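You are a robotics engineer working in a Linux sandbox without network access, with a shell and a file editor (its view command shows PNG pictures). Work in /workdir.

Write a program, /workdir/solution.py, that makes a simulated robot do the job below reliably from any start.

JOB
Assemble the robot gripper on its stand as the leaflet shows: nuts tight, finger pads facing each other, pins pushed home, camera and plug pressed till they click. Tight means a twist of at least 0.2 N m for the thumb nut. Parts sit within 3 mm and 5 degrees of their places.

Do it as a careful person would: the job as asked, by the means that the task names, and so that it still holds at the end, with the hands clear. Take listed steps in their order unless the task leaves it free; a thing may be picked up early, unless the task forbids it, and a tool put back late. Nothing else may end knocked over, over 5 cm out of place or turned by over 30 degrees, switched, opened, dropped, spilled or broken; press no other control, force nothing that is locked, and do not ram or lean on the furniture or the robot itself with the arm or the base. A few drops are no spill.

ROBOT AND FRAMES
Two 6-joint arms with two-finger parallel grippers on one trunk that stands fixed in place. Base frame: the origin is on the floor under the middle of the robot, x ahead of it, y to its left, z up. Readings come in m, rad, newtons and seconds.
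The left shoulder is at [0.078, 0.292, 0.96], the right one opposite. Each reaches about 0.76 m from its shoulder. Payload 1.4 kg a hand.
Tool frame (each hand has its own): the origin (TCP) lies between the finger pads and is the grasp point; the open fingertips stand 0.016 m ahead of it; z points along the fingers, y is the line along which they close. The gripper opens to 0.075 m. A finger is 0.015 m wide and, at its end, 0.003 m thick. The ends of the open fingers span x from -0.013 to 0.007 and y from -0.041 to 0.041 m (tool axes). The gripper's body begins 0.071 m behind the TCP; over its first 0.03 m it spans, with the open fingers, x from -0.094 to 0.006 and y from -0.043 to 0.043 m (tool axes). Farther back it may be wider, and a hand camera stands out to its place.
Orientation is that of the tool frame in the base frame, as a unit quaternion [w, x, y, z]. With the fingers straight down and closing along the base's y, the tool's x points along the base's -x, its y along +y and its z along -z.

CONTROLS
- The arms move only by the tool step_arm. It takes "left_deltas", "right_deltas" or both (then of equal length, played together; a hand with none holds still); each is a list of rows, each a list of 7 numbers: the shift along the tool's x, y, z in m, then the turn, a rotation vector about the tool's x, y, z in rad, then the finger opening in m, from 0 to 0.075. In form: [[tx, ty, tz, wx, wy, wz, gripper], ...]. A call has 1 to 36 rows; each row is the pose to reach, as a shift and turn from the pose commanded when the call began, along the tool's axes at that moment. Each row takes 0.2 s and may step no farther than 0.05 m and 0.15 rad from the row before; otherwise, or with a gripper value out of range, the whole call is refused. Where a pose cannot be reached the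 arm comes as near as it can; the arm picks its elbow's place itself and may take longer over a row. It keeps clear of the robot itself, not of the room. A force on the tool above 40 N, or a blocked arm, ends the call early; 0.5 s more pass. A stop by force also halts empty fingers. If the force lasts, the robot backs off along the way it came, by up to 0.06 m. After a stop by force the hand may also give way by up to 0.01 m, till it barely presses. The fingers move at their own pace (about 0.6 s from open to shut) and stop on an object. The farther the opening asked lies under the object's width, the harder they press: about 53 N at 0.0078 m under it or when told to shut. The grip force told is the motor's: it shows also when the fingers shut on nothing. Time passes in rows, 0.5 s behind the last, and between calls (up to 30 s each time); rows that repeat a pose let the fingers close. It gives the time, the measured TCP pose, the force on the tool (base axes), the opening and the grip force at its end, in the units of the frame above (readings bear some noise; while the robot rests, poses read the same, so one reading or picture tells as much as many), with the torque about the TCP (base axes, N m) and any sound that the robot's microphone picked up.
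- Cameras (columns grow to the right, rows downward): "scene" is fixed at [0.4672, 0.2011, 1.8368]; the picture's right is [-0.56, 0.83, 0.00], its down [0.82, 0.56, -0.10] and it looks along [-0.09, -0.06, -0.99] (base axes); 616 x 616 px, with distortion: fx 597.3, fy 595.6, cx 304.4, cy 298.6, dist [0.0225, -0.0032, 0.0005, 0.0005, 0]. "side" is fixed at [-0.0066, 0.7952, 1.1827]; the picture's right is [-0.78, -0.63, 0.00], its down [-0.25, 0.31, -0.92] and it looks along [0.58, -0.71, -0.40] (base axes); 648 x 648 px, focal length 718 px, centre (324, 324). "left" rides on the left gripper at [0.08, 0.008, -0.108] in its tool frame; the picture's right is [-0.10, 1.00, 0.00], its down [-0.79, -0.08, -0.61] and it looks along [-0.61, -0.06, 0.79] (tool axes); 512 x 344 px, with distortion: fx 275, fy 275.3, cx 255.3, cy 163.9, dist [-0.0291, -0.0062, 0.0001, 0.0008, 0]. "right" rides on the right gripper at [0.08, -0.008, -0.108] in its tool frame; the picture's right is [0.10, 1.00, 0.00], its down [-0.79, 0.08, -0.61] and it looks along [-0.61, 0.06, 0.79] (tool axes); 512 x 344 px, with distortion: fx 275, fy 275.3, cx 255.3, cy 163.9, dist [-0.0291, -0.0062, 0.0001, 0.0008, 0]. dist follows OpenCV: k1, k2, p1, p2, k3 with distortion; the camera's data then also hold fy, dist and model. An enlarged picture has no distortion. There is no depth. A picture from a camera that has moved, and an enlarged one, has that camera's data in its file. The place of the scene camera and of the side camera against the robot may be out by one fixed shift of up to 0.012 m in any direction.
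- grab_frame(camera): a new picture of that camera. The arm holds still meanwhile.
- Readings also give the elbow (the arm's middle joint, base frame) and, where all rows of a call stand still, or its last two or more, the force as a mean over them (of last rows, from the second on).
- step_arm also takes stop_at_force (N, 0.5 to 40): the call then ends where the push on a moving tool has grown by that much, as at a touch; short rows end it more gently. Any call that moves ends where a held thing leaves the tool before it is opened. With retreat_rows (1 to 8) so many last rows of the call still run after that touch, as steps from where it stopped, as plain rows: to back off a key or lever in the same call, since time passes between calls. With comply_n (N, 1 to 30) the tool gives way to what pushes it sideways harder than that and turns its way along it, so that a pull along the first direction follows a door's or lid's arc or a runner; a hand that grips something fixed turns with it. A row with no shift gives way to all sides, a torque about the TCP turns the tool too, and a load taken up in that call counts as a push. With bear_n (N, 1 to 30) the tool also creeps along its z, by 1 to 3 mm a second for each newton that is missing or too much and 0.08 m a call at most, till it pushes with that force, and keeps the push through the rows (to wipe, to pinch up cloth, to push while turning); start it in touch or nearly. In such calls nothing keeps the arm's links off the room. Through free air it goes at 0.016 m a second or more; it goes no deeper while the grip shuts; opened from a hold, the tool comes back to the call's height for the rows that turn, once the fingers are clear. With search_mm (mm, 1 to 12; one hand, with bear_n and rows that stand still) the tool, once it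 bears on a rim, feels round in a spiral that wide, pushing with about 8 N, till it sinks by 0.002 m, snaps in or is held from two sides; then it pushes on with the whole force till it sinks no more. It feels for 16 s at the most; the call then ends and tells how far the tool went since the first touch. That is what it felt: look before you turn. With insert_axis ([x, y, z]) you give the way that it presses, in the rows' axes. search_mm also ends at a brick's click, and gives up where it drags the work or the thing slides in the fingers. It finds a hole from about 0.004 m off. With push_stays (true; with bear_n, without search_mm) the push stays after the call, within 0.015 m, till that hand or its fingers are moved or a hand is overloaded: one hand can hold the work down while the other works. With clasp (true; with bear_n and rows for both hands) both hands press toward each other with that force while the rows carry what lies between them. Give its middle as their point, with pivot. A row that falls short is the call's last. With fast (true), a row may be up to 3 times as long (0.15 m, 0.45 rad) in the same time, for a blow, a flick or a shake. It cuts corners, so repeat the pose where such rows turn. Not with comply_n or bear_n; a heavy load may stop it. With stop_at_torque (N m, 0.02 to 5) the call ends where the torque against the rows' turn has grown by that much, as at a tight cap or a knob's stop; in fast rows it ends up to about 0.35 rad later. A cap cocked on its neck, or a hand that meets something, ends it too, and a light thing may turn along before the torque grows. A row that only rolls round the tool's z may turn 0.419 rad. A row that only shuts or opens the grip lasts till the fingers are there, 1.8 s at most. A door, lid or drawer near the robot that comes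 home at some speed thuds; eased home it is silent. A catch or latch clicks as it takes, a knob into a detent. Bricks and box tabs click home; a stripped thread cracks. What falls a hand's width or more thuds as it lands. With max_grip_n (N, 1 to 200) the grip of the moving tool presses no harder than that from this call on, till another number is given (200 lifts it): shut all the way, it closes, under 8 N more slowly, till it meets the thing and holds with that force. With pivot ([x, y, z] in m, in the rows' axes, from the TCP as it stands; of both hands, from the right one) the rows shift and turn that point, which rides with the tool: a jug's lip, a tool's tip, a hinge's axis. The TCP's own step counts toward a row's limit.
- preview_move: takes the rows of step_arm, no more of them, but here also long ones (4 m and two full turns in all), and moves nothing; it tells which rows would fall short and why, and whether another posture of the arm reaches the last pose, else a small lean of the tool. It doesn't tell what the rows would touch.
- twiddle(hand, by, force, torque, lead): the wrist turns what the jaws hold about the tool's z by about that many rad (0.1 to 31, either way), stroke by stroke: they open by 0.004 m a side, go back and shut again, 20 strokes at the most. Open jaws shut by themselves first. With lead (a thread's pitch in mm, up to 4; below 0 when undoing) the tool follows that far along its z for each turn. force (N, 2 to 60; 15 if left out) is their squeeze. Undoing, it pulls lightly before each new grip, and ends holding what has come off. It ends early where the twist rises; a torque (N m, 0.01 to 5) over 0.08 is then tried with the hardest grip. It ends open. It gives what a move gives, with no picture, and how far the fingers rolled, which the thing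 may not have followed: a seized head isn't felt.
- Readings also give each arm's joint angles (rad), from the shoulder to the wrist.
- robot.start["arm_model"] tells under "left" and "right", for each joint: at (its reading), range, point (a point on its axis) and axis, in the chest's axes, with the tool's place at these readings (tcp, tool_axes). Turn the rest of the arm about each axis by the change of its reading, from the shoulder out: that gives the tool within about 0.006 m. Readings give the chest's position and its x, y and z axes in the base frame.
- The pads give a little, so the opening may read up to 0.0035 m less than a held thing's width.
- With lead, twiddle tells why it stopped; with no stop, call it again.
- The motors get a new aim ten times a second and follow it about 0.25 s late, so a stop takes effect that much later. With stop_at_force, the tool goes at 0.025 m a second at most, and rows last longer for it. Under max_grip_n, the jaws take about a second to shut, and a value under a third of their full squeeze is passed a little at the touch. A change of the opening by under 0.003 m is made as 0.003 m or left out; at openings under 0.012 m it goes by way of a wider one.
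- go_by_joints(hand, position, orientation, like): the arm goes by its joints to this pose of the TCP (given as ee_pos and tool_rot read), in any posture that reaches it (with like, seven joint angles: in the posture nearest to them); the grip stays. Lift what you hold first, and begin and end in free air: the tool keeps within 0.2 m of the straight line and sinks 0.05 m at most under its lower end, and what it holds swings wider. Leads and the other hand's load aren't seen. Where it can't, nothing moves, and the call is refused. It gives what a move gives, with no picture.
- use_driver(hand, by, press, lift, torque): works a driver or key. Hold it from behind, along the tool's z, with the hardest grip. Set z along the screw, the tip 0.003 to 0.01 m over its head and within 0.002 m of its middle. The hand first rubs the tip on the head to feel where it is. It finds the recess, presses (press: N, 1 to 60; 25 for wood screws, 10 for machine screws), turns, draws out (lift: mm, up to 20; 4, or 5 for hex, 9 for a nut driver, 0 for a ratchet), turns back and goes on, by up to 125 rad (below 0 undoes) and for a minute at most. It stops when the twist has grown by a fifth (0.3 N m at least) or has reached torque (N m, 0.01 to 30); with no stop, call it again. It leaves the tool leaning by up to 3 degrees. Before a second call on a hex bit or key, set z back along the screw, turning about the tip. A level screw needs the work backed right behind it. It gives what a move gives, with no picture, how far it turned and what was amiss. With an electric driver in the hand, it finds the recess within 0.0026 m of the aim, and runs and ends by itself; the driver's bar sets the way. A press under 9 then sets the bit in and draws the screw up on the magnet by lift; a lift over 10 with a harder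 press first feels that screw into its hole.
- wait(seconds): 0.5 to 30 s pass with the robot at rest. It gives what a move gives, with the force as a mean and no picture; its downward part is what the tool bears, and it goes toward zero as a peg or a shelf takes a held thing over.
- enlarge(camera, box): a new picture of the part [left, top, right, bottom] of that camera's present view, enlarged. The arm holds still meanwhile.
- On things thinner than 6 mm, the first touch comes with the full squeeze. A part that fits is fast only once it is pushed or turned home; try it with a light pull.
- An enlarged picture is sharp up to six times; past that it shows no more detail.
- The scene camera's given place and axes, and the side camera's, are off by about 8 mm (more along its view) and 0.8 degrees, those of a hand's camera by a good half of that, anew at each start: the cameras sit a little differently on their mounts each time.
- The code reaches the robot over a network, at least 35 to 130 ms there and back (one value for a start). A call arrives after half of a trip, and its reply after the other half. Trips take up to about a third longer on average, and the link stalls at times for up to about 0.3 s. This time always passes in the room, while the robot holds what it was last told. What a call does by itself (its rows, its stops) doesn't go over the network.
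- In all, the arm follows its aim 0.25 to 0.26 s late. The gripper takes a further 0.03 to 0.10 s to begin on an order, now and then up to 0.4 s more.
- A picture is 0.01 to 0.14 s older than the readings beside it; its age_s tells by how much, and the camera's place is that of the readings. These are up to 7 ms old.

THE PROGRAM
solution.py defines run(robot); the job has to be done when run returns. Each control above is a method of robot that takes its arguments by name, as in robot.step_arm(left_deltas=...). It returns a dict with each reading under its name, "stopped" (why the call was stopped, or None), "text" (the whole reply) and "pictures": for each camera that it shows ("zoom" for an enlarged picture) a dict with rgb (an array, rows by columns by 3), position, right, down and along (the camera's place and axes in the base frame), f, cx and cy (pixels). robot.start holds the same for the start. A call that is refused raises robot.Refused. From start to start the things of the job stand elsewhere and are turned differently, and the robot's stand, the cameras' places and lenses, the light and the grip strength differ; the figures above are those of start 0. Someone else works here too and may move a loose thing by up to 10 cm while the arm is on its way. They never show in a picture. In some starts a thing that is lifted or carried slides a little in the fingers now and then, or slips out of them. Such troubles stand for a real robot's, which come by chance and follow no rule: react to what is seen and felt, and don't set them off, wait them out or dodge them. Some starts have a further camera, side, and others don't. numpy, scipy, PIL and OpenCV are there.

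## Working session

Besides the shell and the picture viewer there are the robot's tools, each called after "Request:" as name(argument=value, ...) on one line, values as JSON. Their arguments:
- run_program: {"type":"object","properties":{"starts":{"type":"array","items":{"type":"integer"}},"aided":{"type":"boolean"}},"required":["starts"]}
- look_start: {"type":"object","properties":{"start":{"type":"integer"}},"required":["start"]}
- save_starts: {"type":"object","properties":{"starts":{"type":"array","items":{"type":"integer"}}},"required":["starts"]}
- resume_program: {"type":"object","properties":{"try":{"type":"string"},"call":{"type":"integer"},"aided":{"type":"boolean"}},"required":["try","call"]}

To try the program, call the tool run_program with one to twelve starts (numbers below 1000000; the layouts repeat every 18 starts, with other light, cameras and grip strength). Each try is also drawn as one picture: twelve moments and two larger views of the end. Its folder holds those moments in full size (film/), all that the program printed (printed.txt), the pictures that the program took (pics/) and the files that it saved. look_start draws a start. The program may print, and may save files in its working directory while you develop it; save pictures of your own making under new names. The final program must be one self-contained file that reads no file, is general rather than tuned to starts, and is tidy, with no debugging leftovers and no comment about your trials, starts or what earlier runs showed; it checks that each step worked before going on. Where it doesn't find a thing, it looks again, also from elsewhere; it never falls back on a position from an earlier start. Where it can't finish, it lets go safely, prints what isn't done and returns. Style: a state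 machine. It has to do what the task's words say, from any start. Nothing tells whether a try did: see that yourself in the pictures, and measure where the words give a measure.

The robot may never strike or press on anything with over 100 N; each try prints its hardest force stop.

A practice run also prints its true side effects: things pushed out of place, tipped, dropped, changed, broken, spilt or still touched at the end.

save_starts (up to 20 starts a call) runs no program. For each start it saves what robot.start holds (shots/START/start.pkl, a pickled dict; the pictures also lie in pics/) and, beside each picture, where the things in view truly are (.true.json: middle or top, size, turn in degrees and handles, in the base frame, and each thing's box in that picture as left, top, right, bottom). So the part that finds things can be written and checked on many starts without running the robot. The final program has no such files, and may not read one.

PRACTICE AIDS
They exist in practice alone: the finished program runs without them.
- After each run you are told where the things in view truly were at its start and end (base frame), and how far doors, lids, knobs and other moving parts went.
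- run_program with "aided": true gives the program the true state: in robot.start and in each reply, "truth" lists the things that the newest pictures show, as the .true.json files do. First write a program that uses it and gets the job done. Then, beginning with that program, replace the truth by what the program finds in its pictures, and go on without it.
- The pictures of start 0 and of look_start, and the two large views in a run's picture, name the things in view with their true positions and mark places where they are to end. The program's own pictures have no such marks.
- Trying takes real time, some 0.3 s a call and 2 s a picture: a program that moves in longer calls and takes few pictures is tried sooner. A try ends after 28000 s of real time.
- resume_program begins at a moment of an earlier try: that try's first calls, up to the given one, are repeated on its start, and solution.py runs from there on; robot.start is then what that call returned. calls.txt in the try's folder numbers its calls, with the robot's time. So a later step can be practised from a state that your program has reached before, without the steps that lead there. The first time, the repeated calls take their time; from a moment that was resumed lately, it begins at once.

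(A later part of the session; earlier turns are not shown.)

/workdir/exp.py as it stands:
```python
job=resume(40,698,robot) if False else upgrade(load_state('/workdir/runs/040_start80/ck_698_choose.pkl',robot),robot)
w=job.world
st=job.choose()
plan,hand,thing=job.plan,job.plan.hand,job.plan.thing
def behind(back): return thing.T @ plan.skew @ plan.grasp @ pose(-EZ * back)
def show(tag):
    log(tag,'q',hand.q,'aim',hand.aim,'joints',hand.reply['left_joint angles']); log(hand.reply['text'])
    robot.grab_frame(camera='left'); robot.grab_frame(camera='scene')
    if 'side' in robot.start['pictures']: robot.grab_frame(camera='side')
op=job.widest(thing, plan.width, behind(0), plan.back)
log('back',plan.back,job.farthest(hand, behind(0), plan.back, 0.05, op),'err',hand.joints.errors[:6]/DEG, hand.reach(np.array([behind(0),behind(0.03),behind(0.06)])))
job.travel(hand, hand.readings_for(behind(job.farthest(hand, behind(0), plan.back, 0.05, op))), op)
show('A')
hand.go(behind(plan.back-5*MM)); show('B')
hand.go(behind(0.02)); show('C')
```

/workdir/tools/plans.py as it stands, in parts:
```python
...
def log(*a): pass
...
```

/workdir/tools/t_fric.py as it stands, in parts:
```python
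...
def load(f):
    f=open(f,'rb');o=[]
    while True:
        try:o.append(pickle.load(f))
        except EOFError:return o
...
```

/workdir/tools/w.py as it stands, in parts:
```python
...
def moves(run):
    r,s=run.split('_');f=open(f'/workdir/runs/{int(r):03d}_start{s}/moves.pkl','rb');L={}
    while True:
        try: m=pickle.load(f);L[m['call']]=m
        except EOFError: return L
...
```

```bash
cd /workdir; cat src/f_belief.py src/i_room.py
```

```text
# ---------------------------------------------------------------- what is believed to be where

def spread(shift, turn):
    """A covariance from deviations in mm and degrees, one number or three each."""
    return np.diag(np.concatenate([np.ones(3) * shift * MM, np.ones(3) * turn * DEG]) ** 2)


def difference(A, B):
    """The six numbers that nudge the pose A to B."""
    D = inv(A) @ B
    return np.concatenate([D[:3, 3], rotvec(D)])


def apart(A, B):
    """How far two poses differ, a turn counting as the way that it makes at 50 mm."""
    return np.linalg.norm(difference(A, B) * [1, 1, 1, 0.05, 0.05, 0.05])


class Frame:
    """A pose in a parent frame whose error is a part of the belief."""

    def __init__(self, belief, parent, local, covariance):
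        self.belief, self.parent, self.local = belief, parent, local
        self.at = belief.add(self, covariance)

    def correct(self, d):
        self.local = nudge(self.local, d)

    def slope(self):
        return np.eye(6)

    @property
    def T(self):
        return self.parent.T @ self.local if self.parent else self.local

    def jacobian(self):
        """How this frame moves in itself with each error of the belief."""
        J = adjoint(inv(self.local)) @ self.parent.jacobian() if self.parent else np.zeros((6, len(self.belief.P)))
        J[:, self.at] += self.slope()
        return J

    def seen_from(self, other):
        """The pose in another frame (None: the room), and its Jacobian."""
        if other is None:
            return self.T, self.jacobian()
        M = inv(other.T) @ self.T
        return M, self.jacobian() - adjoint(inv(M)) @ other.jacobian()

    def doubt(self, other=None):
        J = self.seen_from(other)[1]
        return J @ self.belief.P @ J.T

    def attach(self, parent):
        """Ride with another parent from now on."""
        self.local, J = self.seen_from(parent)
        self.parent = parent
        P = self.belief.P
        P[self.at] = J @ P
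        P[:, self.at] = P @ J.T

    def reset(self, parent, local, covariance):
        self.parent, self.local = parent, local
        self.belief.P[self.at] = self.belief.P[:, self.at] = 0
        self.loosen(covariance)

    def loosen(self, covariance):
        self.belief.P[self.at, self.at] += covariance

    def shift_by(self, D):
        """Move by D in its own frame, taking the doubt along."""
        A, P = adjoint(inv(D)), self.belief.P
        self.local = self.local @ D
        P[self.at] = A @ P[self.at]
        P[:, self.at] = P[:, self.at] @ A.T

    def fade(self, share, covariance):
        """Keep only a share of what was learnt about an error that comes and goes."""
        self.local = between(pose(), self.local, share)
        self.belief.P[self.at] *= share
        self.belief.P[:, self.at] *= share
        self.loosen((1 - share ** 2) * covariance)


class Joints(Frame):
    """The tool as the joints really put it: their readings err by offsets, scales, sag and backlash."""

    DEVIATION = np.concatenate([np.array([0.5, 1.8, 1.8, 3, 3, 3]) * DEG, [0.015] * 6, [0.05, 0.05, 0.05, 0.15, 0.001]])
    USUAL = np.array([0, 0.8, 1.2, 1.0, math.pi / 2, 0])

    def __init__(self, belief, parent, kinematics):
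        super().__init__(belief, parent, pose(), np.diag(self.DEVIATION ** 2))
        self.kinematics = kinematics
        self.errors = np.zeros(len(self.DEVIATION))
        self.errors[-1] = 0.002
        self.q, self.lag, self._slope = None, 0.0, None

    def terms(self, q, lag):
        _, elbow, pitch, wrist, T = self.kinematics.frames(q)
        out = unit((pitch - self.kinematics.foot) * [1, 1, 0])
        elbow, pitch, hand = (np.array([elbow, pitch, (wrist + T[:3, 3]) / 2]) - self.kinematics.foot) @ out
        A = np.zeros((6, len(self.errors)))
        A[:, :6], A[:, 6:12] = np.eye(6), np.diag(q - self.USUAL)
        A[1, 12], A[1, 13], A[2, 14], A[3, 15] = pitch - 0.4, elbow - 0.15, pitch - elbow - 0.22, hand - pitch
        A[0, 16] = -lag
        return A

    def lag_at(self, q):
        """Which side of its backlash the first joint is on after going straight to q."""
        return float(np.clip(self.lag + (q[0] - self.q[0]) / 0.003, -1, 1)) if self.q is not None else 0.0

    def pass_by(self, q):
        self.lag, self.q = self.lag_at(q), q

    def read(self, q):
        self.pass_by(q)
        self.correct(0)

    def correct(self, d):
        self.errors = self.errors + d
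        self.local = self.kinematics.frames(self.q + self.terms(self.q, self.lag) @ self.errors)[-1]
        self._slope = None

    def slope(self):
        if self._slope is None:
            A = self.terms(self.q, self.lag)
            self._slope = self.kinematics.jacobian(self.q + A @ self.errors) @ A
        return self._slope


class Belief:
    """One Kalman filter over the errors of the cameras, the arms and the things."""

    def __init__(self):
        self.P = np.zeros((0, 0))
        self.frames = []

    def add(self, frame, covariance):
        at = slice(len(self.P), len(self.P) + len(covariance))
        self.P = np.pad(self.P, (0, len(covariance)))
        self.P[at, at] = covariance
        self.frames.append(frame)
        return at

    def learn(self, frame, viewer, M, H, g):
        """Take in a fit of `frame` as seen from `viewer`: the normal equations H, g at the pose M."""
        total = np.zeros(len(self.P))
        for _ in range(3):
            now, J = frame.seen_from(viewer)
            gain = self.P @ J.T @ np.linalg.inv(np.eye(6) + H @ J @ self.P @ J.T)
            step = gain @ (g - H @ (difference(M, now) - J @ total)) - total
            total += step
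            for other in self.frames:
                other.correct(step[other.at])
            if np.abs(step).max() < 0.002:
                break
        self.P -= gain @ H @ J @ self.P
        self.P = (self.P + self.P.T) / 2


# ---------------------------------------------------------------- the room

class Room:
    """The bench and whatever stands on or round it that is not a known thing.

    Its frame lies on the bench top under the stand, with y toward the back. The leaflet leans back, and so do wide
    patches beside it that no camera has seen as bare bench. Whatever else hides the bench from the scene camera is a
    pile of voxels, from which each later view carves those that it looks through. Only dark piles count as tall,
    and none reaches far out over its foot.
    """

    CELL, VOXEL, LEAN, LEAFLET = 2 * MM, 8 * MM, 14 * DEG, 0.42
    LOW, SIZE = np.array([-0.72, -0.32, 0]), np.array([1.44, 0.68, 0.208])

    def __init__(self, stand, picture, camera):
        self.cells = self._grid(self.CELL, [1, 1, 0])[:, :, 0]
        self.voxels = self._grid(self.VOXEL, [1, 1, 1])
        self.T = stand
        self.T = stand @ turned(EZ * self._skew(picture, camera))
        self.eye = apply(inv(self.T), camera[:3, 3])
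        self.floor = np.zeros(self.cells.shape[:2], bool)
        self.air = np.zeros(self.voxels.shape[:3], bool)
        self.see(picture, camera)
        self.top, self.shaded = self.floor.copy(), np.zeros_like(self.floor)
        self.leaflet = self._leaflet()
        self.in_view = picture.inside(picture.pixels(apply(inv(camera) @ self.T, self.cells)), 2)
        bench = self._big(ndimage.binary_opening(self.floor, iterations=3), 2000)
        ranges = [self.cells[:, 0, 0][bench.sum(1) > 20], self.cells[0, :, 1][bench.sum(0) > 20]]
        self.low, self.high = np.array([(ticks.min(), ticks.max()) for ticks in ranges]).T
        self.maps = None

    def _grid(self, step, axes):
        ticks = [low + (np.arange(round(size / step)) + 0.5) * step if used else [0]
                 for low, size, used in zip(self.LOW, self.SIZE, axes)]
        return np.stack(np.meshgrid(*ticks, indexing="ij"), -1).astype(np.float32)

    @staticmethod
    def _light(picture, share):
        return picture.rgb.max(2) > share * picture.table[2]

    def _width(self, X, picture, camera, mask=None):
        """For points in the room's frame: how wide (m) the bare bench, or a mask, shows round each."""
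        if mask is None:
            mask = cv2.medianBlur(picture.maps(1)[TABLE, BORDER:-BORDER, BORDER:-BORDER], 3) > 0.5
        width = cv2.distanceTransform(mask.astype(np.uint8), cv2.DIST_L2, 3).clip(0, 99)
        C = apply(inv(camera) @ self.T, X)
        uv = picture.pixels(C)
        at = np.round(uv).clip(0, picture.size - 1).astype(int)
        return width[at[..., 1], at[..., 0]] * C[..., 2].clip(0) / picture.f * picture.inside(uv)

    @staticmethod
    def _big(mask, area):
        labels = ndimage.label(mask)[0]
        return (np.bincount(labels.ravel()) > area)[labels] & mask

    def _skew(self, picture, camera):
        """The direction of the bench's long edges."""
        bench = self._big(self._width(self.cells, picture, camera) > 0, 2000)
        rim = self.cells[bench & ~ndimage.binary_erosion(bench, iterations=2)]
        rim = rim[picture.inside(picture.pixels(apply(inv(camera) @ self.T, rim)), 8) & (rim[:, 1] < -0.08)]
        turns = np.arange(-12, 12.1, 0.25) * DEG
        counts = [np.histogram(rim @ rot(EZ * turn)[:, 1], np.arange(-0.5, 0, 4 * MM))[0].max() for turn in turns]
        return turns[np.argmax(counts)] if max(counts) > 100 else 0.0

    def see(self, picture, camera):
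        self.floor |= self._width(self.cells, picture, camera) > 0
        self.air[~self.air] = self._width(self.voxels[~self.air], picture, camera) > 0.75 * self.VOXEL
        high = ~self.air & (self.voxels[..., 2] > 0.065)
        self.air[high] = self._width(self.voxels[high], picture, camera, self._light(picture, 0.7)) > 0.75 * self.VOXEL
        self.maps = None

    def explain(self, shape, T):
        """A known thing accounts for the room it takes and for the bench that it hides from the scene camera."""
        T = inv(self.T) @ T
        near = np.linalg.norm(self.cells - T[:3, 3], axis=-1) < 0.2
        self.shaded[near] |= hidden(self.cells[near], self.eye, moved(shape.solids, T), None, 7 * MM)
        near = np.linalg.norm(self.voxels - T[:3, 3], axis=-1) < 0.15
        self.air[near] |= shape.distance(apply(inv(T), self.voxels[near])) < 12 * MM
        X = apply(T, shape.cloud)[:, :2]
        self.low, self.high = np.minimum(self.low, X.min(0) - 0.01), np.maximum(self.high, X.max(0) + 0.01)
        self.maps = None

    def _leaflet(self):
        """The cells that the leaflet behind the stand covers: its foot fills a gap of its width in the bare bench."""
        size, (u, v) = self.top.shape[::-1], self.cells[..., :2].transpose(2, 0, 1)
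        behind, half, best = (np.abs(u) < 0.16) & (v > 0.06) & (v < 0.2), round(self.LEAFLET / 2 / self.CELL), (-np.inf,)
        for turn in range(-4, 5):
            A = cv2.getRotationMatrix2D(tuple(np.argwhere(behind).mean(0)[::-1]), turn, 1)
            top = cv2.warpAffine(self.top.astype(np.float32), A, size)
            foot, around = (cv2.boxFilter(top, -1, (15 + rim, 2 * half + 1 + rim), normalize=False) for rim in (0, 10))
            scores = np.where(behind, around - 2.3 * foot, -np.inf)
            if scores.max() > best[0]:
                best = scores.max(), A, np.unravel_index(scores.argmax(), scores.shape)
        (_, A, (a, b)), cover = best, np.zeros(self.top.shape, np.uint8)
        cover[a - half:a + half + 1, b - 7:] = 1
        return cv2.warpAffine(cover, A, size, flags=cv2.WARP_INVERSE_MAP) > 0

    def _build(self):
        v = self.cells[..., 1]
        within = ((self.cells[..., :2] > self.low + 6 * MM) & (self.cells[..., :2] < self.high - 6 * MM)).all(-1)
        taken = (~ndimage.binary_opening(self.floor, iterations=2) | ~within) & (v > 0.05) & ~self.leaflet
        boards = self.leaflet | (cv2.morphologyEx(taken.astype(np.uint8), cv2.MORPH_OPEN, np.ones((101, 45))) > 0)
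        to_boards = (ndimage.distance_transform_edt(~boards) - ndimage.distance_transform_edt(boards)) * self.CELL
        piles = ~np.where(self.in_view, self.top, self.floor) & ~self.shaded & within & (v < v[self.leaflet].min() - 8 * MM)
        piles = self._big(ndimage.binary_opening(piles), 20)
        piles = ndimage.binary_dilation(piles, iterations=2)
        X = self.voxels[~self.air]
        shadows = self.eye + (X - self.eye) * self.eye[2] / (self.eye[2] - X[:, 2:])
        solid = ~self.air
        solid[~self.air] = ndimage.map_coordinates(piles, (shadows - self.LOW)[:, :2].T / self.CELL - 0.5, order=0)
        solid &= (ndimage.distance_transform_edt(~solid[..., :3].any(2)) * self.VOXEL < 0.05)[..., None]
        solid = np.pad(self._big(solid, 3), ((0, 0), (0, 0), (0, 6)))
        self.maps = to_boards, ndimage.distance_transform_edt(~solid) * self.VOXEL

    def seen_bare(self, X):
        at = (apply(inv(self.T), X) - self.LOW)[:, :2].T / self.CELL - 0.5
        return ndimage.map_coordinates(self.floor, at, order=0)

    def on_bench(self, X, margin=0.0):
        X = apply(inv(self.T), X)[..., :2]
        return ((X > self.low + margin) & (X < self.high - margin)).all(-1)

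    def distances(self, X):
        """How far points are from the shelf, the wall, the leaflets and the unseen rest of the bench; and from piles."""
        if self.maps is None:
            self._build()
        low, high, (to_boards, to_piles) = self.low, self.high, self.maps
        u, v, h = (X := apply(inv(self.T), X)).T
        ends = np.maximum(np.minimum(u - low[0], np.maximum(high[0] - u, h - 0.24)) + 0.018, low[1] - 0.03 - v)
        at = np.stack([u - self.LOW[0], v - h * math.tan(self.LEAN) - self.LOW[1]]) / self.CELL - 0.5
        boards = np.maximum(ndimage.map_coordinates(to_boards, at, order=0, mode="nearest"), h - 0.31)
        piles = ndimage.map_coordinates(to_piles, (X - self.LOW).T / self.VOXEL - 0.5, order=1, cval=0.2)
        return np.minimum(np.minimum(ends, high[1] + 0.01 - v), boards), piles - 2 * MM
```

View /workdir/runs/041_start98/film.png

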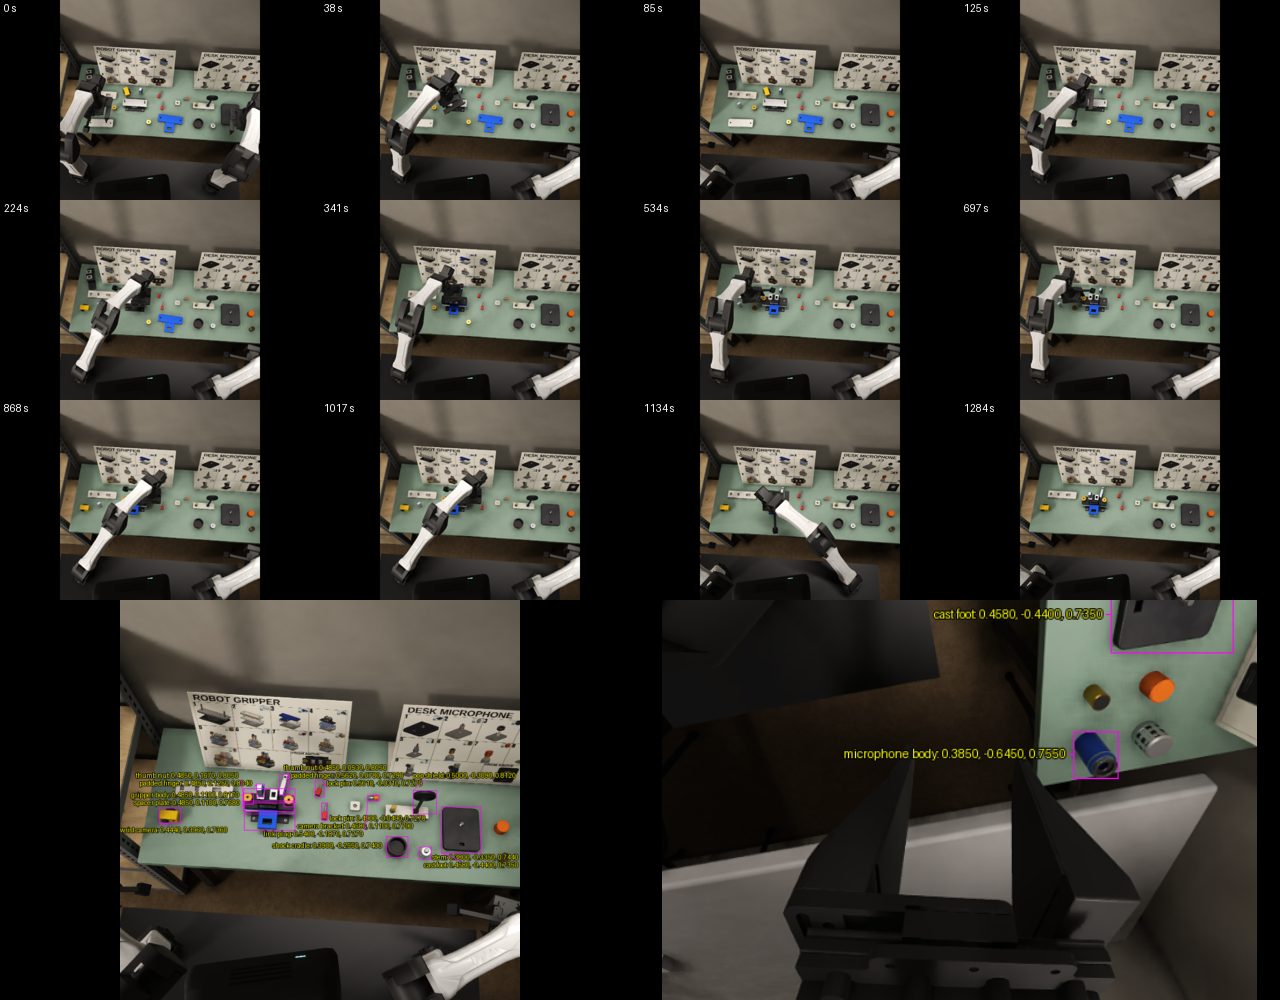

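```bash
cd /workdir; export OMP_NUM_THREADS=1; grep -n "PLAN\|MISHAP" runs/040_start80/log.txt | cut -c1-220; ls runs/040_start80 | grep ck_ | tr '\n' ' '; cat src/j_world.py
```

```text
122:[181|273] PLAN wrist camera left 11.6 False take [ 0.137 -0.312 -0.94 ] leave [ 0.174  0.295 -0.94 ] [0.345 0.158 0.736]
186:[228|346] PLAN spacer plate left 1.6 True take [ 0.003  0.004 -1.   ] leave [-0. -0. -1.] [0.478 0.109 0.762]
256:[267|394] PLAN camera bracket left 2.1 True take [-0.002 -0.001 -1.   ] leave [-0. -0. -1.] [0.478 0.109 0.774]
343:[326|462] PLAN gripper body left 0.2 True take [ 0.488  0.12  -0.865] leave [-0.003 -0.5   -0.866] [0.478 0.109 0.784]
375:[345|490] MISHAP the gripper body has shifted in the jaws
428:[378|543] PLAN thumb nut left 1.2 True take [ 0.157  0.071 -0.985] leave [-0.088 -0.15  -0.985] [0.478 0.166 0.792]
684:[513|839] PLAN thumb nut left 2.9 True take [-0.003 -0.002 -1.   ] leave [-0. -0. -1.] [0.478 0.052 0.792]
968:[662|1121] PLAN padded finger left 0.0 True take [ 0.121  0.137 -0.983] leave [-0.002 -0.176 -0.984] [0.478 0.126 0.831]
1045:[706|1183] PLAN padded finger left 5.0 True take [ 0.006  0.001 -1.   ] leave [-0.002 -0.001 -1.   ] [0.478 0.092 0.831]
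1114:[770|1260] PLAN padded finger right 6.2 False take [ 0.205  0.738 -0.643] leave [-0.377  0.667 -0.643] [0.318 0.061 0.72 ]
1171:[806|1297] PLAN padded finger left 0.8 True take [-0.152 -0.083 -0.985] leave [ 0.172 -0.002 -0.985] [0.478 0.092 0.831]
1189:[820|1313] MISHAP something holds the hand back
1201:[830|1325] PLAN padded finger left 0.8 True take [-0.153 -0.083 -0.985] leave [ 0.172 -0.002 -0.985] [0.478 0.092 0.831]
1217:[841|1335] PLAN padded finger right 1.1 True take [-0.214  0.45  -0.867] leave [ 0.003  0.865 -0.502] [0.478 0.092 0.831]
1306:[901|1400] PLAN lock pin left 3.1 True take [ 0.493 -0.039 -0.869] leave [ 0.498 -0.004 -0.867] [0.493 0.126 0.842]
1325:[917|1415] MISHAP something holds the hand back
1335:[922|1422] PLAN lock pin left 3.1 True take [ 0.494 -0.04  -0.868] leave [ 0.498 -0.003 -0.867] [0.493 0.126 0.842]
1352:[935|1430] MISHAP something holds the hand back
1362:[940|1435] PLAN lock pin left 3.1 True take [ 0.495 -0.04  -0.868] leave [ 0.498 -0.003 -0.867] [0.493 0.126 0.842]
1379:[953|1442] MISHAP something holds the hand back
1389:[958|1448] PLAN lock pin left 3.1 True take [ 0.495 -0.038 -0.868] leave [ 0.498 -0.003 -0.867] [0.493 0.126 0.842]
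1406:[971|1457] MISHAP something holds the hand back
1416:[976|1463] PLAN lock pin left 3.1 True take [ 0.495 -0.038 -0.868] leave [ 0.498 -0.003 -0.867] [0.493 0.126 0.842]
1433:[989|1471] MISHAP something holds the hand back
1443:[994|1476] PLAN lock pin left 3.1 True take [ 0.495 -0.039 -0.868] leave [ 0.498 -0.003 -0.867] [0.493 0.125 0.842]
1460:[1007|1484] MISHAP something holds the hand back
1470:[1012|1490] PLAN lock pin left 3.1 True take [ 0.495 -0.039 -0.868] leave [ 0.498 -0.003 -0.867] [0.493 0.125 0.842]
1487:[1025|1498] MISHAP something holds the hand back
ck_1008_choose.pkl ck_1025_end.pkl ck_169_choose.pkl ck_216_choose.pkl ck_258_choose.pkl ck_314_choose.pkl ck_368_choose.pkl ck_507_choose.pkl ck_654_choose.pkl ck_698_choose.pkl ck_716_choose.pkl ck_765_choose.pkl ck_801_choose.pkl ck_821_choose.pkl ck_836_choose.pkl ck_893_choose.pkl ck_918_choose.pkl ck_936_choose.pkl ck_954_choose.pkl ck_972_choose.pkl ck_990_choose.pkl 

# ---------------------------------------------------------------- seeing and keeping clear

SEEN, SURE, FITTED = 0.33, 0.15, 1.3


class Thing(Frame):
    """A part or a fixture. `trust` adds up how well the pictures bore it out."""

    def __init__(self, belief, kind, T):
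        super().__init__(belief, None, T, spread(0.05, 0.05))
        self.kind, self.shape = kind, kind.shape
        self.fitted, self.trust = False, 0.0
        self.settled = self.explained = np.zeros(3)

    @property
    def middle(self):
        return apply(self.T, self.kind.middle)

    @property
    def rise(self):
        """How high the thing that bears it is; 0 on the bench."""
        height = apply(self.T, self.shape.cloud)[:, 2].min() - BENCH
        return height * (height > 4 * MM)

    def align(self, T):
        """Of the poses that look the same, take the one nearest to T. Returns the turn that this took."""
        D = inv(self.T) @ T
        turn, step = math.atan2(D[1, 0] - D[0, 1], D[0, 0] + D[1, 1]), 2 * math.pi / (self.kind.spin or 360)
        twin = turned(EZ * round(turn / step) * step)
        self.shift_by(twin)
        return twin


def in_jaws(local, size):
    """The covariance of a held thing's pose, which the jaws fix only along the line in which they close."""
    A = adjoint(inv(local))
    return A @ spread([size, 0.25, size], [0.3, 1.2 * size, 0.3]) @ A.T


class Ghost:
    """The room that a part is going to take."""

    def __init__(self, kind, T):
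        self.kind, self.shape, self.T, self.middle = kind, kind.shape, T, apply(T, kind.middle)


class Eye:
    """A camera. It keeps a few of its pictures until an arm moves."""

    def __init__(self, robot, name, frame, hand=None):
        self.robot, self.name, self.frame, self.hand = robot, name, frame, hand
        self.lens = Picture(robot.start["pictures"][name])
        self.table = self.lens.table
        self.kept, self.kept_at = [], None

    def box_round(self, uv):
        """The part of the view to enlarge so as to show some pixels; None if that is about the whole."""
        size = self.lens.size
        low, high = uv.min(0).clip(0, size), uv.max(0).clip(0, size)
        share = max(((high - low + 12) / size).max(), 1 / 6)
        if share > 0.8:
            return None
        low = ((low + high - share * size) / 2).clip(0, size * (1 - share))
        return [int(v) for v in (*low, *np.minimum(low + share * size + 1, size))]

    def shoot(self, box):
        reply = self.robot.enlarge(camera=self.name, box=box) if box else self.robot.grab_frame(camera=self.name)
        picture = Picture(reply["pictures"]["zoom" if box else self.name])
        if self.hand:
            self.hand.read(picture.told @ inv(self.hand.mount))
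        self.kept = self.kept[:1] + self.kept[1:][-3:] + [picture]
        return picture


class World:
    """What the robot knows, and its ways to learn more."""

    def __init__(self, robot):
        self.belief = Belief()
        self.hands = [Hand(robot, name, self.belief) for name in ("left", "right")]
        self.eyes = {hand: Eye(robot, hand.name, hand.camera, hand) for hand in self.hands}
        told = Picture(robot.start["pictures"]["scene"]).told
        self.scene = Eye(robot, "scene", Frame(self.belief, None, told, spread([9, 9, 15], 0.8)))
        self.things, self.stand, self.room = [], None, None

    def blockers(self, eye, but=None):
        """The solids that may hide something from an eye, in its frame."""
        into = inv(eye.frame.T)
        solids = [solid for thing in self.things if thing is not but for solid in moved(thing.shape.solids, into @ thing.T)]
        if eye.hand:
            return solids + moved(GRIPPER.solids(eye.hand.opening)[3:], into @ eye.hand.tool.T)
        return solids + [solid for hand in self.hands for solid in moved(hand.solids(), into)]

    def picture(self, eye, X=None, margin=0.0):
        """A picture of the whole view, or one enlarged round the points X with a margin (m)."""
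        moves = sum(hand.moves for hand in self.hands)
        if eye.kept_at != moves:
            eye.kept, eye.kept_at = [], moves
        box, C = None, eye.lens.ray(np.array([(0, 0), eye.lens.size - 1]))
        if X is not None:
            C = apply(inv(eye.frame.T), X)
            C = np.vstack([C + margin * np.array([1, 1, 0]), C - margin * np.array([1, 1, 0])])
            C = C[C[:, 2] > 0.02]
            uv = eye.lens.pixels(C)
            if not eye.lens.inside(uv).any():
                return None
            box, C = eye.box_round(uv), C[eye.lens.inside(uv)]
        wanted = eye.lens.f * (eye.lens.size[0] / (box[2] - box[0]) if box else 1)
        for picture in eye.kept:
            if picture.f > 0.7 * wanted and picture.inside(picture.pixels(C), -1).all():
                return picture
        picture = eye.shoot(box)
        self._tint(eye, picture)
        return picture

    def _tint(self, eye, picture):
        """Read the bench top's tints where it should show."""
        camera = eye.frame.T
        uv = np.stack(np.meshgrid(*[np.linspace(5, n - 6, 26) for n in picture.size]), -1).reshape(-1, 2)
        spots = on_plane(picture, camera, uv, BENCH)
        X = apply(inv(camera), spots)
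        bare = self.room.seen_bare(spots) if self.room else np.linalg.norm(spots[:, :2] - [0.45, 0], axis=1) < 0.35
        picture.table = eye.table
        picture.read_table(uv[bare][~hidden(X[bare], np.zeros(3), self.blockers(eye), None, 3 * MM)])
        eye.table = picture.table

    def fit(self, eye, frame, shape, blockers):
        """Fit a shape where it is believed to be, in a picture enlarged to suit."""
        margin = 3 * math.sqrt(np.linalg.eigvalsh(frame.doubt(eye.frame)[:3, :3])[-1]) + 3 * MM
        picture = self.picture(eye, apply(frame.T, shape.rows[::5, :3]), margin)
        if picture is None:
            return None
        return Fit(picture, shape, frame.seen_from(eye.frame)[0], frame.doubt(eye.frame), blockers)

    def _hiding(self, eye, thing):
        """The solids in front of a thing, or None if too little of it can show."""
        M = thing.seen_from(eye.frame)[0]
        blockers = in_the_way(self.blockers(eye, thing), apply(M, thing.kind.middle), thing.kind.radius + 0.02)
        sight = Sight(eye.lens, thing.shape, M, blockers, 0.5)
        return blockers if len(sight.X) * sight.length > 0.8 * thing.kind.radius else None

    def take_bearings(self, eye):
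        """Place a hand's camera roughly by where the things show in its whole view."""
        picture = self.picture(eye)
        for thing in sorted(self.things, key=lambda t: -t.kind.radius * (1 + (t.kind is BRACKET))):
            blockers = self._hiding(eye, thing)
            if blockers is not None:
                fit = Fit(picture, thing.shape, thing.seen_from(eye.frame)[0], thing.doubt(eye.frame), blockers)
                if fit.merit > 0.3 and fit.sight.framed > 0.6:
                    self.belief.learn(thing, eye.frame, fit.M, *fit.place_only())

    def watch(self, eye, thing):
        """Look at a thing and learn from it. Returns how well it showed (0 to 1), or nan if it can't show there."""
        blockers = self._hiding(eye, thing)
        fit = None if blockers is None else self.fit(eye, thing, thing.shape, blockers)
        if fit is None or not fit.shown:
            return math.nan
        if eye.hand and thing is not eye.hand.held and fit.merit < 0.4:
            slack = spread(1.2, 0.1)
            wider = Fit(fit.picture, thing.shape, thing.seen_from(eye.frame)[0], thing.doubt(eye.frame) + slack, blockers)
            if wider.merit > max(fit.merit + 0.17, 0.38):
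                log('wider', f'{fit.merit:.2f} {wider.merit:.2f}', off(fit.M, wider.M))
                eye.hand.play.loosen(slack)
                fit = wider
        if fit.surprise > 25 and fit.merit > 0.35 and not thing.fitted and not thing.parent:
            thing.loosen(at_rest(thing.kind, thing.T, 4, 4, 1, 1))
            fit = self.fit(eye, thing, thing.shape, blockers)
        merit = fit.merit if fit.surprise < 30 else 0.0
        if merit > 0.35:
            self.belief.learn(thing, eye.frame, fit.M, fit.H, fit.g)
        thing.trust += (merit - 0.42) * min(fit.shown / (3 * thing.kind.radius), 1) * (1 if eye.hand else 0.3)
        thing.trust = min(thing.trust, FITTED) if thing.fitted else thing.trust
        return merit

    def examine(self, eye, thing):
        """Watch a loose thing, after trying whether it lies, or sits in the jaws, otherwise than believed."""
        kind, blockers = thing.kind, self._hiding(eye, thing)
        picture = None if blockers is None else self.picture(eye, apply(thing.T, thing.shape.cloud), 0.012)
        if picture is None:
            return math.nan
        if thing is eye.hand.held:
            thing.loosen(in_jaws(thing.local, 0.3))
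        fit = Fit(picture, thing.shape, thing.seen_from(eye.frame)[0], thing.doubt(eye.frame), blockers)
        merit = fit.merit * (fit.surprise < 30)
        rival = None
        if thing is not eye.hand.held:
            lean = min(self.clearance(apply(thing.T, thing.shape.cloud)[None], 0.0, thing)[:2]) < 0.01
            rival = hunt(picture, eye.frame.T, kind, thing.middle, 15, self.blockers(eye, thing), True, thing.rise, lean)
            if rival and rival.merit > max(merit + 0.07, 0.35) and self.vacant(kind, eye.frame.T @ rival.M, thing):
                self.lay(thing, eye.frame.T @ rival.M)
        else:
            starts = [pose(way * 7 * MM) @ thing.local for way in (EX, -EX, EZ, -EZ)]
            starts += [turned(EY * turn * DEG, EZ * 0.008) @ thing.local for turn in range(-20, 21, 4) if merit < 0.42]
            fits = [Fit(picture, thing.shape, inv(eye.frame.local) @ local, in_jaws(local, 3), blockers) for local in starts]
            rival = max(fits, key=lambda entry: entry.merit * entry.shown * (1 - 10 * apart(entry.M, fit.M)))
            if rival.merit > max(merit + 0.1, 0.35) and rival.merit * rival.shown > 1.2 * merit * fit.shown + 5 * MM:
                thing.loosen(in_jaws(thing.local, 5))
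                self.belief.learn(thing, eye.frame, rival.M, rival.H, rival.g)
        log('examine', kind.name, f'{fit.merit:.2f} sur {fit.surprise:.0f}', rival and f'{rival.merit:.2f} {off(fit.M, rival.M)}')
        merit = self.watch(eye, thing)
        if kind is NUT and merit > 0.25 and self._upturned(eye, thing, picture, blockers):
            lift = apply(thing.T, thing.shape.cloud)[:, 2].min() - apply(thing.T @ OVER, thing.shape.cloud)[:, 2].min()
            if thing.parent:
                thing.shift_by(OVER)
            else:
                self.lay(thing, pose(EZ * lift) @ thing.T @ OVER)
            return self.watch(eye, thing)
        return merit

    @staticmethod
    def _upturned(eye, nut, picture, blockers):
        """Whether the ring of a nut's collar tells that the other end shows than is believed."""
        M = nut.seen_from(eye.frame)[0]
        facing = -unit(apply(M, NUT.middle)) @ M[:3, 2]
        ring = Fit(picture, COLLAR, M if facing > 0 else M @ OVER, spread([0.5, 0.5, 0.8], 0.5), blockers)
        log('ring', round(facing, 2), round(ring.support, 2), round(ring.shown / MM))
        return abs(facing) > 0.6 and ring.shown > 0.04 and (ring.support > 0.42) == (facing > 0)

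    def watch_jaws(self, hand):
        """The jaws' outline tells how the camera sits on the hand."""
        fit = self.fit(self.eyes[hand], hand.tool, GRIPPER.outline(hand.opening), [])
        if fit and fit.support > 0.4 and fit.surprise < 30:
            self.belief.learn(hand.tool, hand.camera, fit.M, fit.H, fit.g)

    def candidates(self, eye, kinds, count, near=None, thorough=False, rise=0.0, but=None):
        """Resting things of some kinds that an eye sees and that are not known yet: (merit, kind, pose), best first."""
        whole, camera, found = self.picture(eye), eye.frame.T, []
        blockers = self.blockers(eye, but)

        def region(X):
            reach = np.min([np.linalg.norm((X - hand.kinematics.foot)[..., :2], axis=-1) for hand in self.hands], 0)
            return ((reach < 0.78) & (self.room.on_bench(X, 0.002) if self.room else X[..., 0] > 0.25)
                    & (near is None or np.linalg.norm((X - near)[..., :2], axis=-1) < 0.16))

        for kind in kinds:
            reach = max(0.6 * kind.radius, 0.015)
            spots = likely_spots(whole, camera, kind, region, rise)
            spots = spots[~hidden(apply(inv(camera), spots), np.zeros(3), blockers, None, 0.0)]
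            if self.room and len(spots):
                spots = spots[self.room.distances(spots)[0] > -0.025]
            for spot in spots[:count]:
                picture = self.picture(eye, spot[None], 1.2 * kind.radius + reach)
                fit = picture and hunt(picture, camera, kind, spot, reach / MM, blockers, thorough, rise, thorough)
                if (fit and fit.merit > SEEN and fit.shown > 1.2 * kind.radius
                        and (not rise or self.borne(kind, camera @ fit.M))):
                    found.append((fit.merit * math.sqrt(fit.sight.framed), kind, camera @ fit.M))
        found.sort(key=lambda entry: -entry[0])
        best = []
        for merit, kind, T in found:
            if self.vacant(kind, T, but, -np.inf) and not any(overlap(kind, T, other, U) for _, other, U in best):
                best.append((merit, kind, T))
        return best

    def vacant(self, kind, T, but, trust=SURE):
        """Whether a thing would take up no room of another that is trusted so far."""
        return not any(overlap(kind, T, other.kind, other.T) for other in self.things
                       if other is not but and (other.fitted or other.trust > trust))

    def borne(self, kind, T):
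        """Whether a thing would touch a bigger one with its foot."""
        X = apply(T, kind.shape.cloud)
        foot = X[X[:, 2] < X[:, 2].min() + 2 * MM]
        return any(other.shape.distance(apply(inv(other.T), foot)).min() < 3 * MM + 0.1 * (foot[0, 2] - BENCH)
                   for other in self.things if other.kind.radius > 0.9 * kind.radius and other.kind is not kind)

    def lay(self, thing, T):
        """Believe no more than that a thing rests about at T: flat if that is nearly so, and maybe on another thing."""
        kind, flat = thing.kind, laid_flat(thing.kind, T)
        if apart(flat, T) > 3.5 * MM:
            thing.reset(None, T, at_rest(kind, T, 15, 5, 5, 5))
        else:
            thing.reset(None, flat, at_rest(kind, flat, 15, 5, 6 if self.borne(kind, flat) else 0.4, 0.5))

    def add(self, eye, kind, T):
        """Take note of a new find, which is not trusted yet."""
        thing = Thing(self.belief, kind, T)
        self.lay(thing, T)
        self.things.append(thing)
        self.watch(eye, thing)
        thing.trust = min(thing.trust, 0.1)

    def clearance(self, X, radii, but=None, within=0.03, ghosts=()):
        """For rows of balls: each row's least distance to hard things, to piles and to the bench top."""
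        flat = X.reshape(-1, 3)
        hard, piles = self.room.distances(flat)
        hard = np.minimum(hard, to_trunk(flat))
        low, high = flat.min(0) - 0.09, flat.max(0) + 0.09
        reach = np.broadcast_to(radii, X.shape[:-1]).ravel() + within
        for thing in (*self.things, *ghosts):
            middle, radius = thing.middle, thing.kind.radius
            if thing is not but and (middle + radius > low).all() and (middle - radius < high).all():
                near = np.flatnonzero(((flat - middle) ** 2).sum(1) < (radius + reach) ** 2)
                hard[near] = np.minimum(hard[near], thing.shape.distance(apply(inv(thing.T), flat[near])))
        return [(d.reshape(X.shape[:-1]) - radii).min(-1) for d in (hard, piles, flat[:, 2] - BENCH)]


def to_trunk(X):
    """How far points are from the slab that carries the arms and from the arms' feet."""
    x, y, z = X[:, 0], np.abs(X[:, 1]), X[:, 2]
    slab = np.maximum(np.maximum(x - 0.16, y - 0.45), z - 0.89)
    return np.minimum(slab, np.maximum(np.hypot(x - 0.06, y - 0.3) - 0.06, z - 0.99))


def overlap(kind, T, other, U):
    """Whether two things would take up the same room."""
    if kind.radius > other.radius:
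        kind, T, other, U = other, U, kind, T
    X = apply(inv(U) @ T, kind.middle + 0.7 * (kind.shape.cloud - kind.middle))
    return (other.shape.distance(X) < 0).mean() > 0.1
```

```bash
cd /workdir; export OMP_NUM_THREADS=1; cat tools/plans.py; cat > /tmp/q2.py <<'E'
import pickle,glob,re,numpy as np
for d in sorted(glob.glob('/workdir/runs/0[34][890]_start*'),key=lambda d:(int(d.split('start')[1])%18,d)):
    if not d.split('/')[-1][:3] in('038','039','040'): continue
    try: f=open(d+'/moves.pkl','rb')
    except: continue
    L=[]
    while True:
        try: L.append(pickle.load(f))
        except EOFError: break
    plans=[(int(m.group(1)),m.group(2)) for l in open(d+'/log.txt') if (m:=re.match(r'\[\d+\|(\d+)\] PLAN (.*?) (True|False|\[)',l))]
    # log time -> use calls.txt
    t={int(l.split()[0]):float(l.split()[1]) for l in open(d+'/calls.txt') if l[0].isdigit()}
    out={}
    for m in L:
        tt=t.get(m['call'],0)
        p=[n for a,n in plans if a<=tt]
        p=p[-1] if p else 'survey'
        if m['q'][2]<0.72: out.setdefault(p,[]).append(m['q'][2])
    s=int(d.split('start')[1])
    print(s%18,d[-12:].split('/')[-1],'; '.join(f'{k} {min(v):.2f}x{len(v)}' for k,v in out.items()))
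E
python3 /tmp/q2.py
```

```text
import sys; sys.path.insert(0,'/workdir/tools')
def log(*a): pass
exec(open('/workdir/tools/dev.py').read())
src=open('/workdir/src/z_dev.py').read();exec(src[src.index('def upgrade'):src.index('def run(')])
for run in sys.argv[1:]:
    run,_,k=run.partition('@')
    fs=sorted(glob.glob(f'/workdir/runs/{run}/ck_*'),key=lambda f:int(f.split('ck_')[1].split('_')[0]))
    job=upgrade(load(fs[int(k or 0)]),None);w=job.world;out=[]
    [w.room.explain(t.shape,t.T) for t in w.things if t.trust>SURE]
    todo=[s for s in job.steps if not s.done]
    for i,step in enumerate(todo):
        if i and todo[i-1].kind is step.kind: continue
        for t in job.loose(step.kind):
            t0=time.time();p=Plan(w,t,step,(),[Ghost(b.kind,b.goal()) for b in todo[:i]])
            out.append(f"{t.kind.name.split()[-1][:4]} {p.total:.0f}"+('' if p.total==np.inf else f"{p.hand.name[0]}{'' if p.final else '~'}{'w33' if t.kind is PLUG and p.width>.03 else ''}")+(f"({time.time()-t0:.0f}s)" if time.time()-t0>4 else ''))
    print(run,'; '.join(out),flush=True)
0 039_start54 
0 040_start72 
1 039_start55 survey 0.68x10; thumb nut right 2.0 0.71x1
2 040_start74 survey 0.71x1; thumb nut right 1.8 0.62x2
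3 039_start57 survey 0.66x15
4 040_start76 
5 039_start59 thumb nut left 1.7 0.59x1
5 040_start77 thumb nut right 3.8 0.59x12
6 039_start60 thumb nut right 2.8 0.63x5
7 039_start61 
7 040_start79 survey 0.67x2
8 038_start44 thumb nut left 1.1 0.48x6
8 040_start80 survey 0.68x2; thumb nut left 2.9 0.55x3
9 038_start63 survey 0.68x2; thumb nut right 3.8 0.58x7
9 040_start81 thumb nut right 11.9 0.65x4
10 038_start46 
10 039_start64 
11 038_start47 
11 039_start65 thumb nut left 3.4 0.71x1; thumb nut right 4.5 0.35x86; padded finger left 0.4 0.67x13; padded finger left 13.0 0.69x5
11 040_start83 survey 0.64x14; thumb nut right 4.2 0.66x12
12 038_start48 
12 040_start84 
13 038_start49 survey 0.57x10
13 039_start67 
14 038_start50 
14 039_start68 lock pin right 3.2 0.69x1
14 040_start86 
15 038_start51 thumb nut left 2.1 0.53x62
15 039_start69 
16 038_start70 
16 040_start88 
17 038_start53 
17 039_start71 
17 040_start89 
```

```bash
cd /workdir; export OMP_NUM_THREADS=1; sed -i 's/r.\\\[\\d+\\|(\\d+)\\\]/r'"'"'\\[(\\d+)\\|\\d+\\]/; s/tt=t.get(m\[.call.\],0)/tt=m["call"]/' /tmp/q2.py; grep -n "re.match\|tt=" /tmp/q2.py; python3 /tmp/q2.py | awk 'NF>2'; sed -n 1,60p src/z_dev.py
```

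```text
10:    plans=[(int(m.group(1)),m.group(2)) for l in open(d+'/log.txt') if (m:=re.match(r'\[(\d+)\|\d+\] PLAN (.*?) (True|False|\[)',l))]
15:        tt=m["call"]
1 039_start55 wrist camera right 18.5 0.68x10; thumb nut left 2.6 0.71x1
2 040_start74 wrist camera left 18.4 0.71x1; padded finger right 5.2 0.62x2
3 039_start57 spacer plate right 4.9 0.66x8; camera bracket right 3.3 0.69x7
5 039_start59 padded finger left 16.3 0.59x1
5 040_start77 link plug right 13.7 0.59x1; link plug right 14.9 0.62x11
6 039_start60 padded finger right 4.8 0.63x5
7 040_start79 camera bracket left 4.7 0.67x2
8 038_start44 padded finger left 4.6 0.64x1; padded finger left 4.7 0.48x5
8 040_start80 camera bracket left 2.1 0.68x2; padded finger left 5.0 0.55x3
9 038_start63 spacer plate right 3.3 0.68x2; wrist camera left 34.4 0.58x7
9 040_start81 wrist camera left 26.3 0.65x4
11 039_start65 padded finger left 13.0 0.71x1; padded finger right 2.7 0.35x83; lock pin left 8.7 0.64x3; wrist camera left 15.5 0.67x13; link plug right 17.1 0.69x5
11 040_start83 camera bracket left 4.5 0.64x14; padded finger left 15.8 0.66x12
13 038_start49 camera bracket left 4.8 0.57x10
14 039_start68 link plug right 8.1 0.69x1
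15 038_start51 wrist camera left 39.6 0.69x9; wrist camera left 43.0 0.57x9; wrist camera left 43.9 0.68x3; wrist camera left 47.2 0.63x20; wrist camera left 50.2 0.66x1; wrist camera left 44.2 0.61x1; wrist camera left 50.1 0.63x7; wrist camera left 46.0 0.53x8; wrist camera left 50.0 0.65x4


# ================================================================ DEV
import os, pickle, time, sys, traceback, glob
np.set_printoptions(precision=3, suppress=True, linewidth=200)
LOG = open("log.txt", "w", buffering=1)
def log(*a): print(f"[{DEV['calls']}|{time.time()-DEV['t0']:.0f}]", *a, file=LOG)
DEV = {'calls': 0, 't0': time.time(), 'n': 0}
class Counting:
    def __init__(s, robot): s._r = robot
    def __getattr__(s, k):
        v = getattr(s._r, k)
        if k in ('start', 'Refused'): return v
        def call(**kw):
            r = v(**kw); DEV['calls'] += 1
            if k not in ('enlarge', 'grab_frame'):
                h = 'left' if 'left_deltas' in kw or kw.get('hand') == 'left' else 'right'
                rows = kw.get(h + '_deltas')
                o = {a: b for a, b in kw.items() if not a.endswith('_deltas')}
                extra = [l for l in r['text'].split('\n') if not l.startswith(('left_', 'right_', 'time', 'chest'))]
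                log('  ', k.replace('step_arm', 'mv'), h[0], len(rows or ()), (np.array(rows[-1]) * [1e3, 1e3, 1e3, 57.3, 57.3, 57.3, 1e3]).round(1) if rows else '', o or '', 'F', r.get(h + '_mean force', r[h + '_wrist_force']), 'M', r[h + '_wrist_torque'], 'o', round(r[h + '_opening'] * 1e3, 1), r[h + '_grasp_force'], 'STOP ' + str(r['stopped']) if r['stopped'] else '', ' '.join(l for l in extra if 'allow a turn' not in l and l != r['stopped'])[:300])
            return r
        return call
def _shared():
    d = {}
    for k, v in globals().items():
        if isinstance(v, Kind): d[k] = v; d[k + '.shape'] = v.shape
        elif isinstance(v, type) and v.__module__ == Kind.__module__: d[k] = v
    return d
def save_state(job, name):
    ids = {id(v): k for k, v in _shared().items()}; ids[id(job.world.scene.robot)] = 'robot'
    class P(pickle.Pickler):
        def persistent_id(s, o): return ids.get(id(o))
    w = job.world; room = w.room
    for e in [w.scene, *w.eyes.values()]: e.kept = []
    keep = room and (room.cells, room.voxels, room.maps)
    if room: room.cells = room.voxels = room.maps = None
    with open(f"ck_{DEV['calls']}_{name}.pkl", 'wb') as f: P(f).dump((DEV['calls'], job))
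    if room: room.cells, room.voxels, room.maps = keep
def load_state(path, robot):
    d = _shared(); d['robot'] = robot
    class U(pickle.Unpickler):
        def persistent_load(s, k): return d[k]
    DEV['calls'], job = U(open(path, 'rb')).load()
    room = job.world.room
    if room: room.cells = room._grid(room.CELL, [1, 1, 0])[:, :, 0]; room.voxels = room._grid(room.VOXEL, [1, 1, 1])
    return job
def overlay(fit, name):
    pic, s = fit.picture, fit.sight
    im = (255 * (pic.raw / 255.) ** 0.8).astype(np.uint8)
    if len(s.X) and s.found is not None:
        for p, w, k in zip(s.project(fit.M)[0], s.misses(fit.M, 1.5)[1], s.kind):
            x, y = np.round(p).astype(int)
            if 0 <= x < im.shape[1] and 0 <= y < im.shape[0]: im[y:y + 2, x:x + 2] = ((0, 255, 0) if k != CREASE else (0, 255, 255)) if w > 0.3 else (255, 0, 255)
    os.makedirs('ov', exist_ok=True); DEV['n'] += 1
    cv2.imwrite(f"ov/{DEV['n']:04d}_{DEV['calls']}_{name}.jpg", im[..., ::-1], [cv2.IMWRITE_JPEG_QUALITY, 92])
_fit = World.fit
def fit_logged(s, eye, frame, shape, blockers):
    M0 = frame.seen_from(eye.frame)[0]; sd = np.sqrt(np.diag(frame.doubt(eye.frame)))
    f = _fit(s, eye, frame, shape, blockers)
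```

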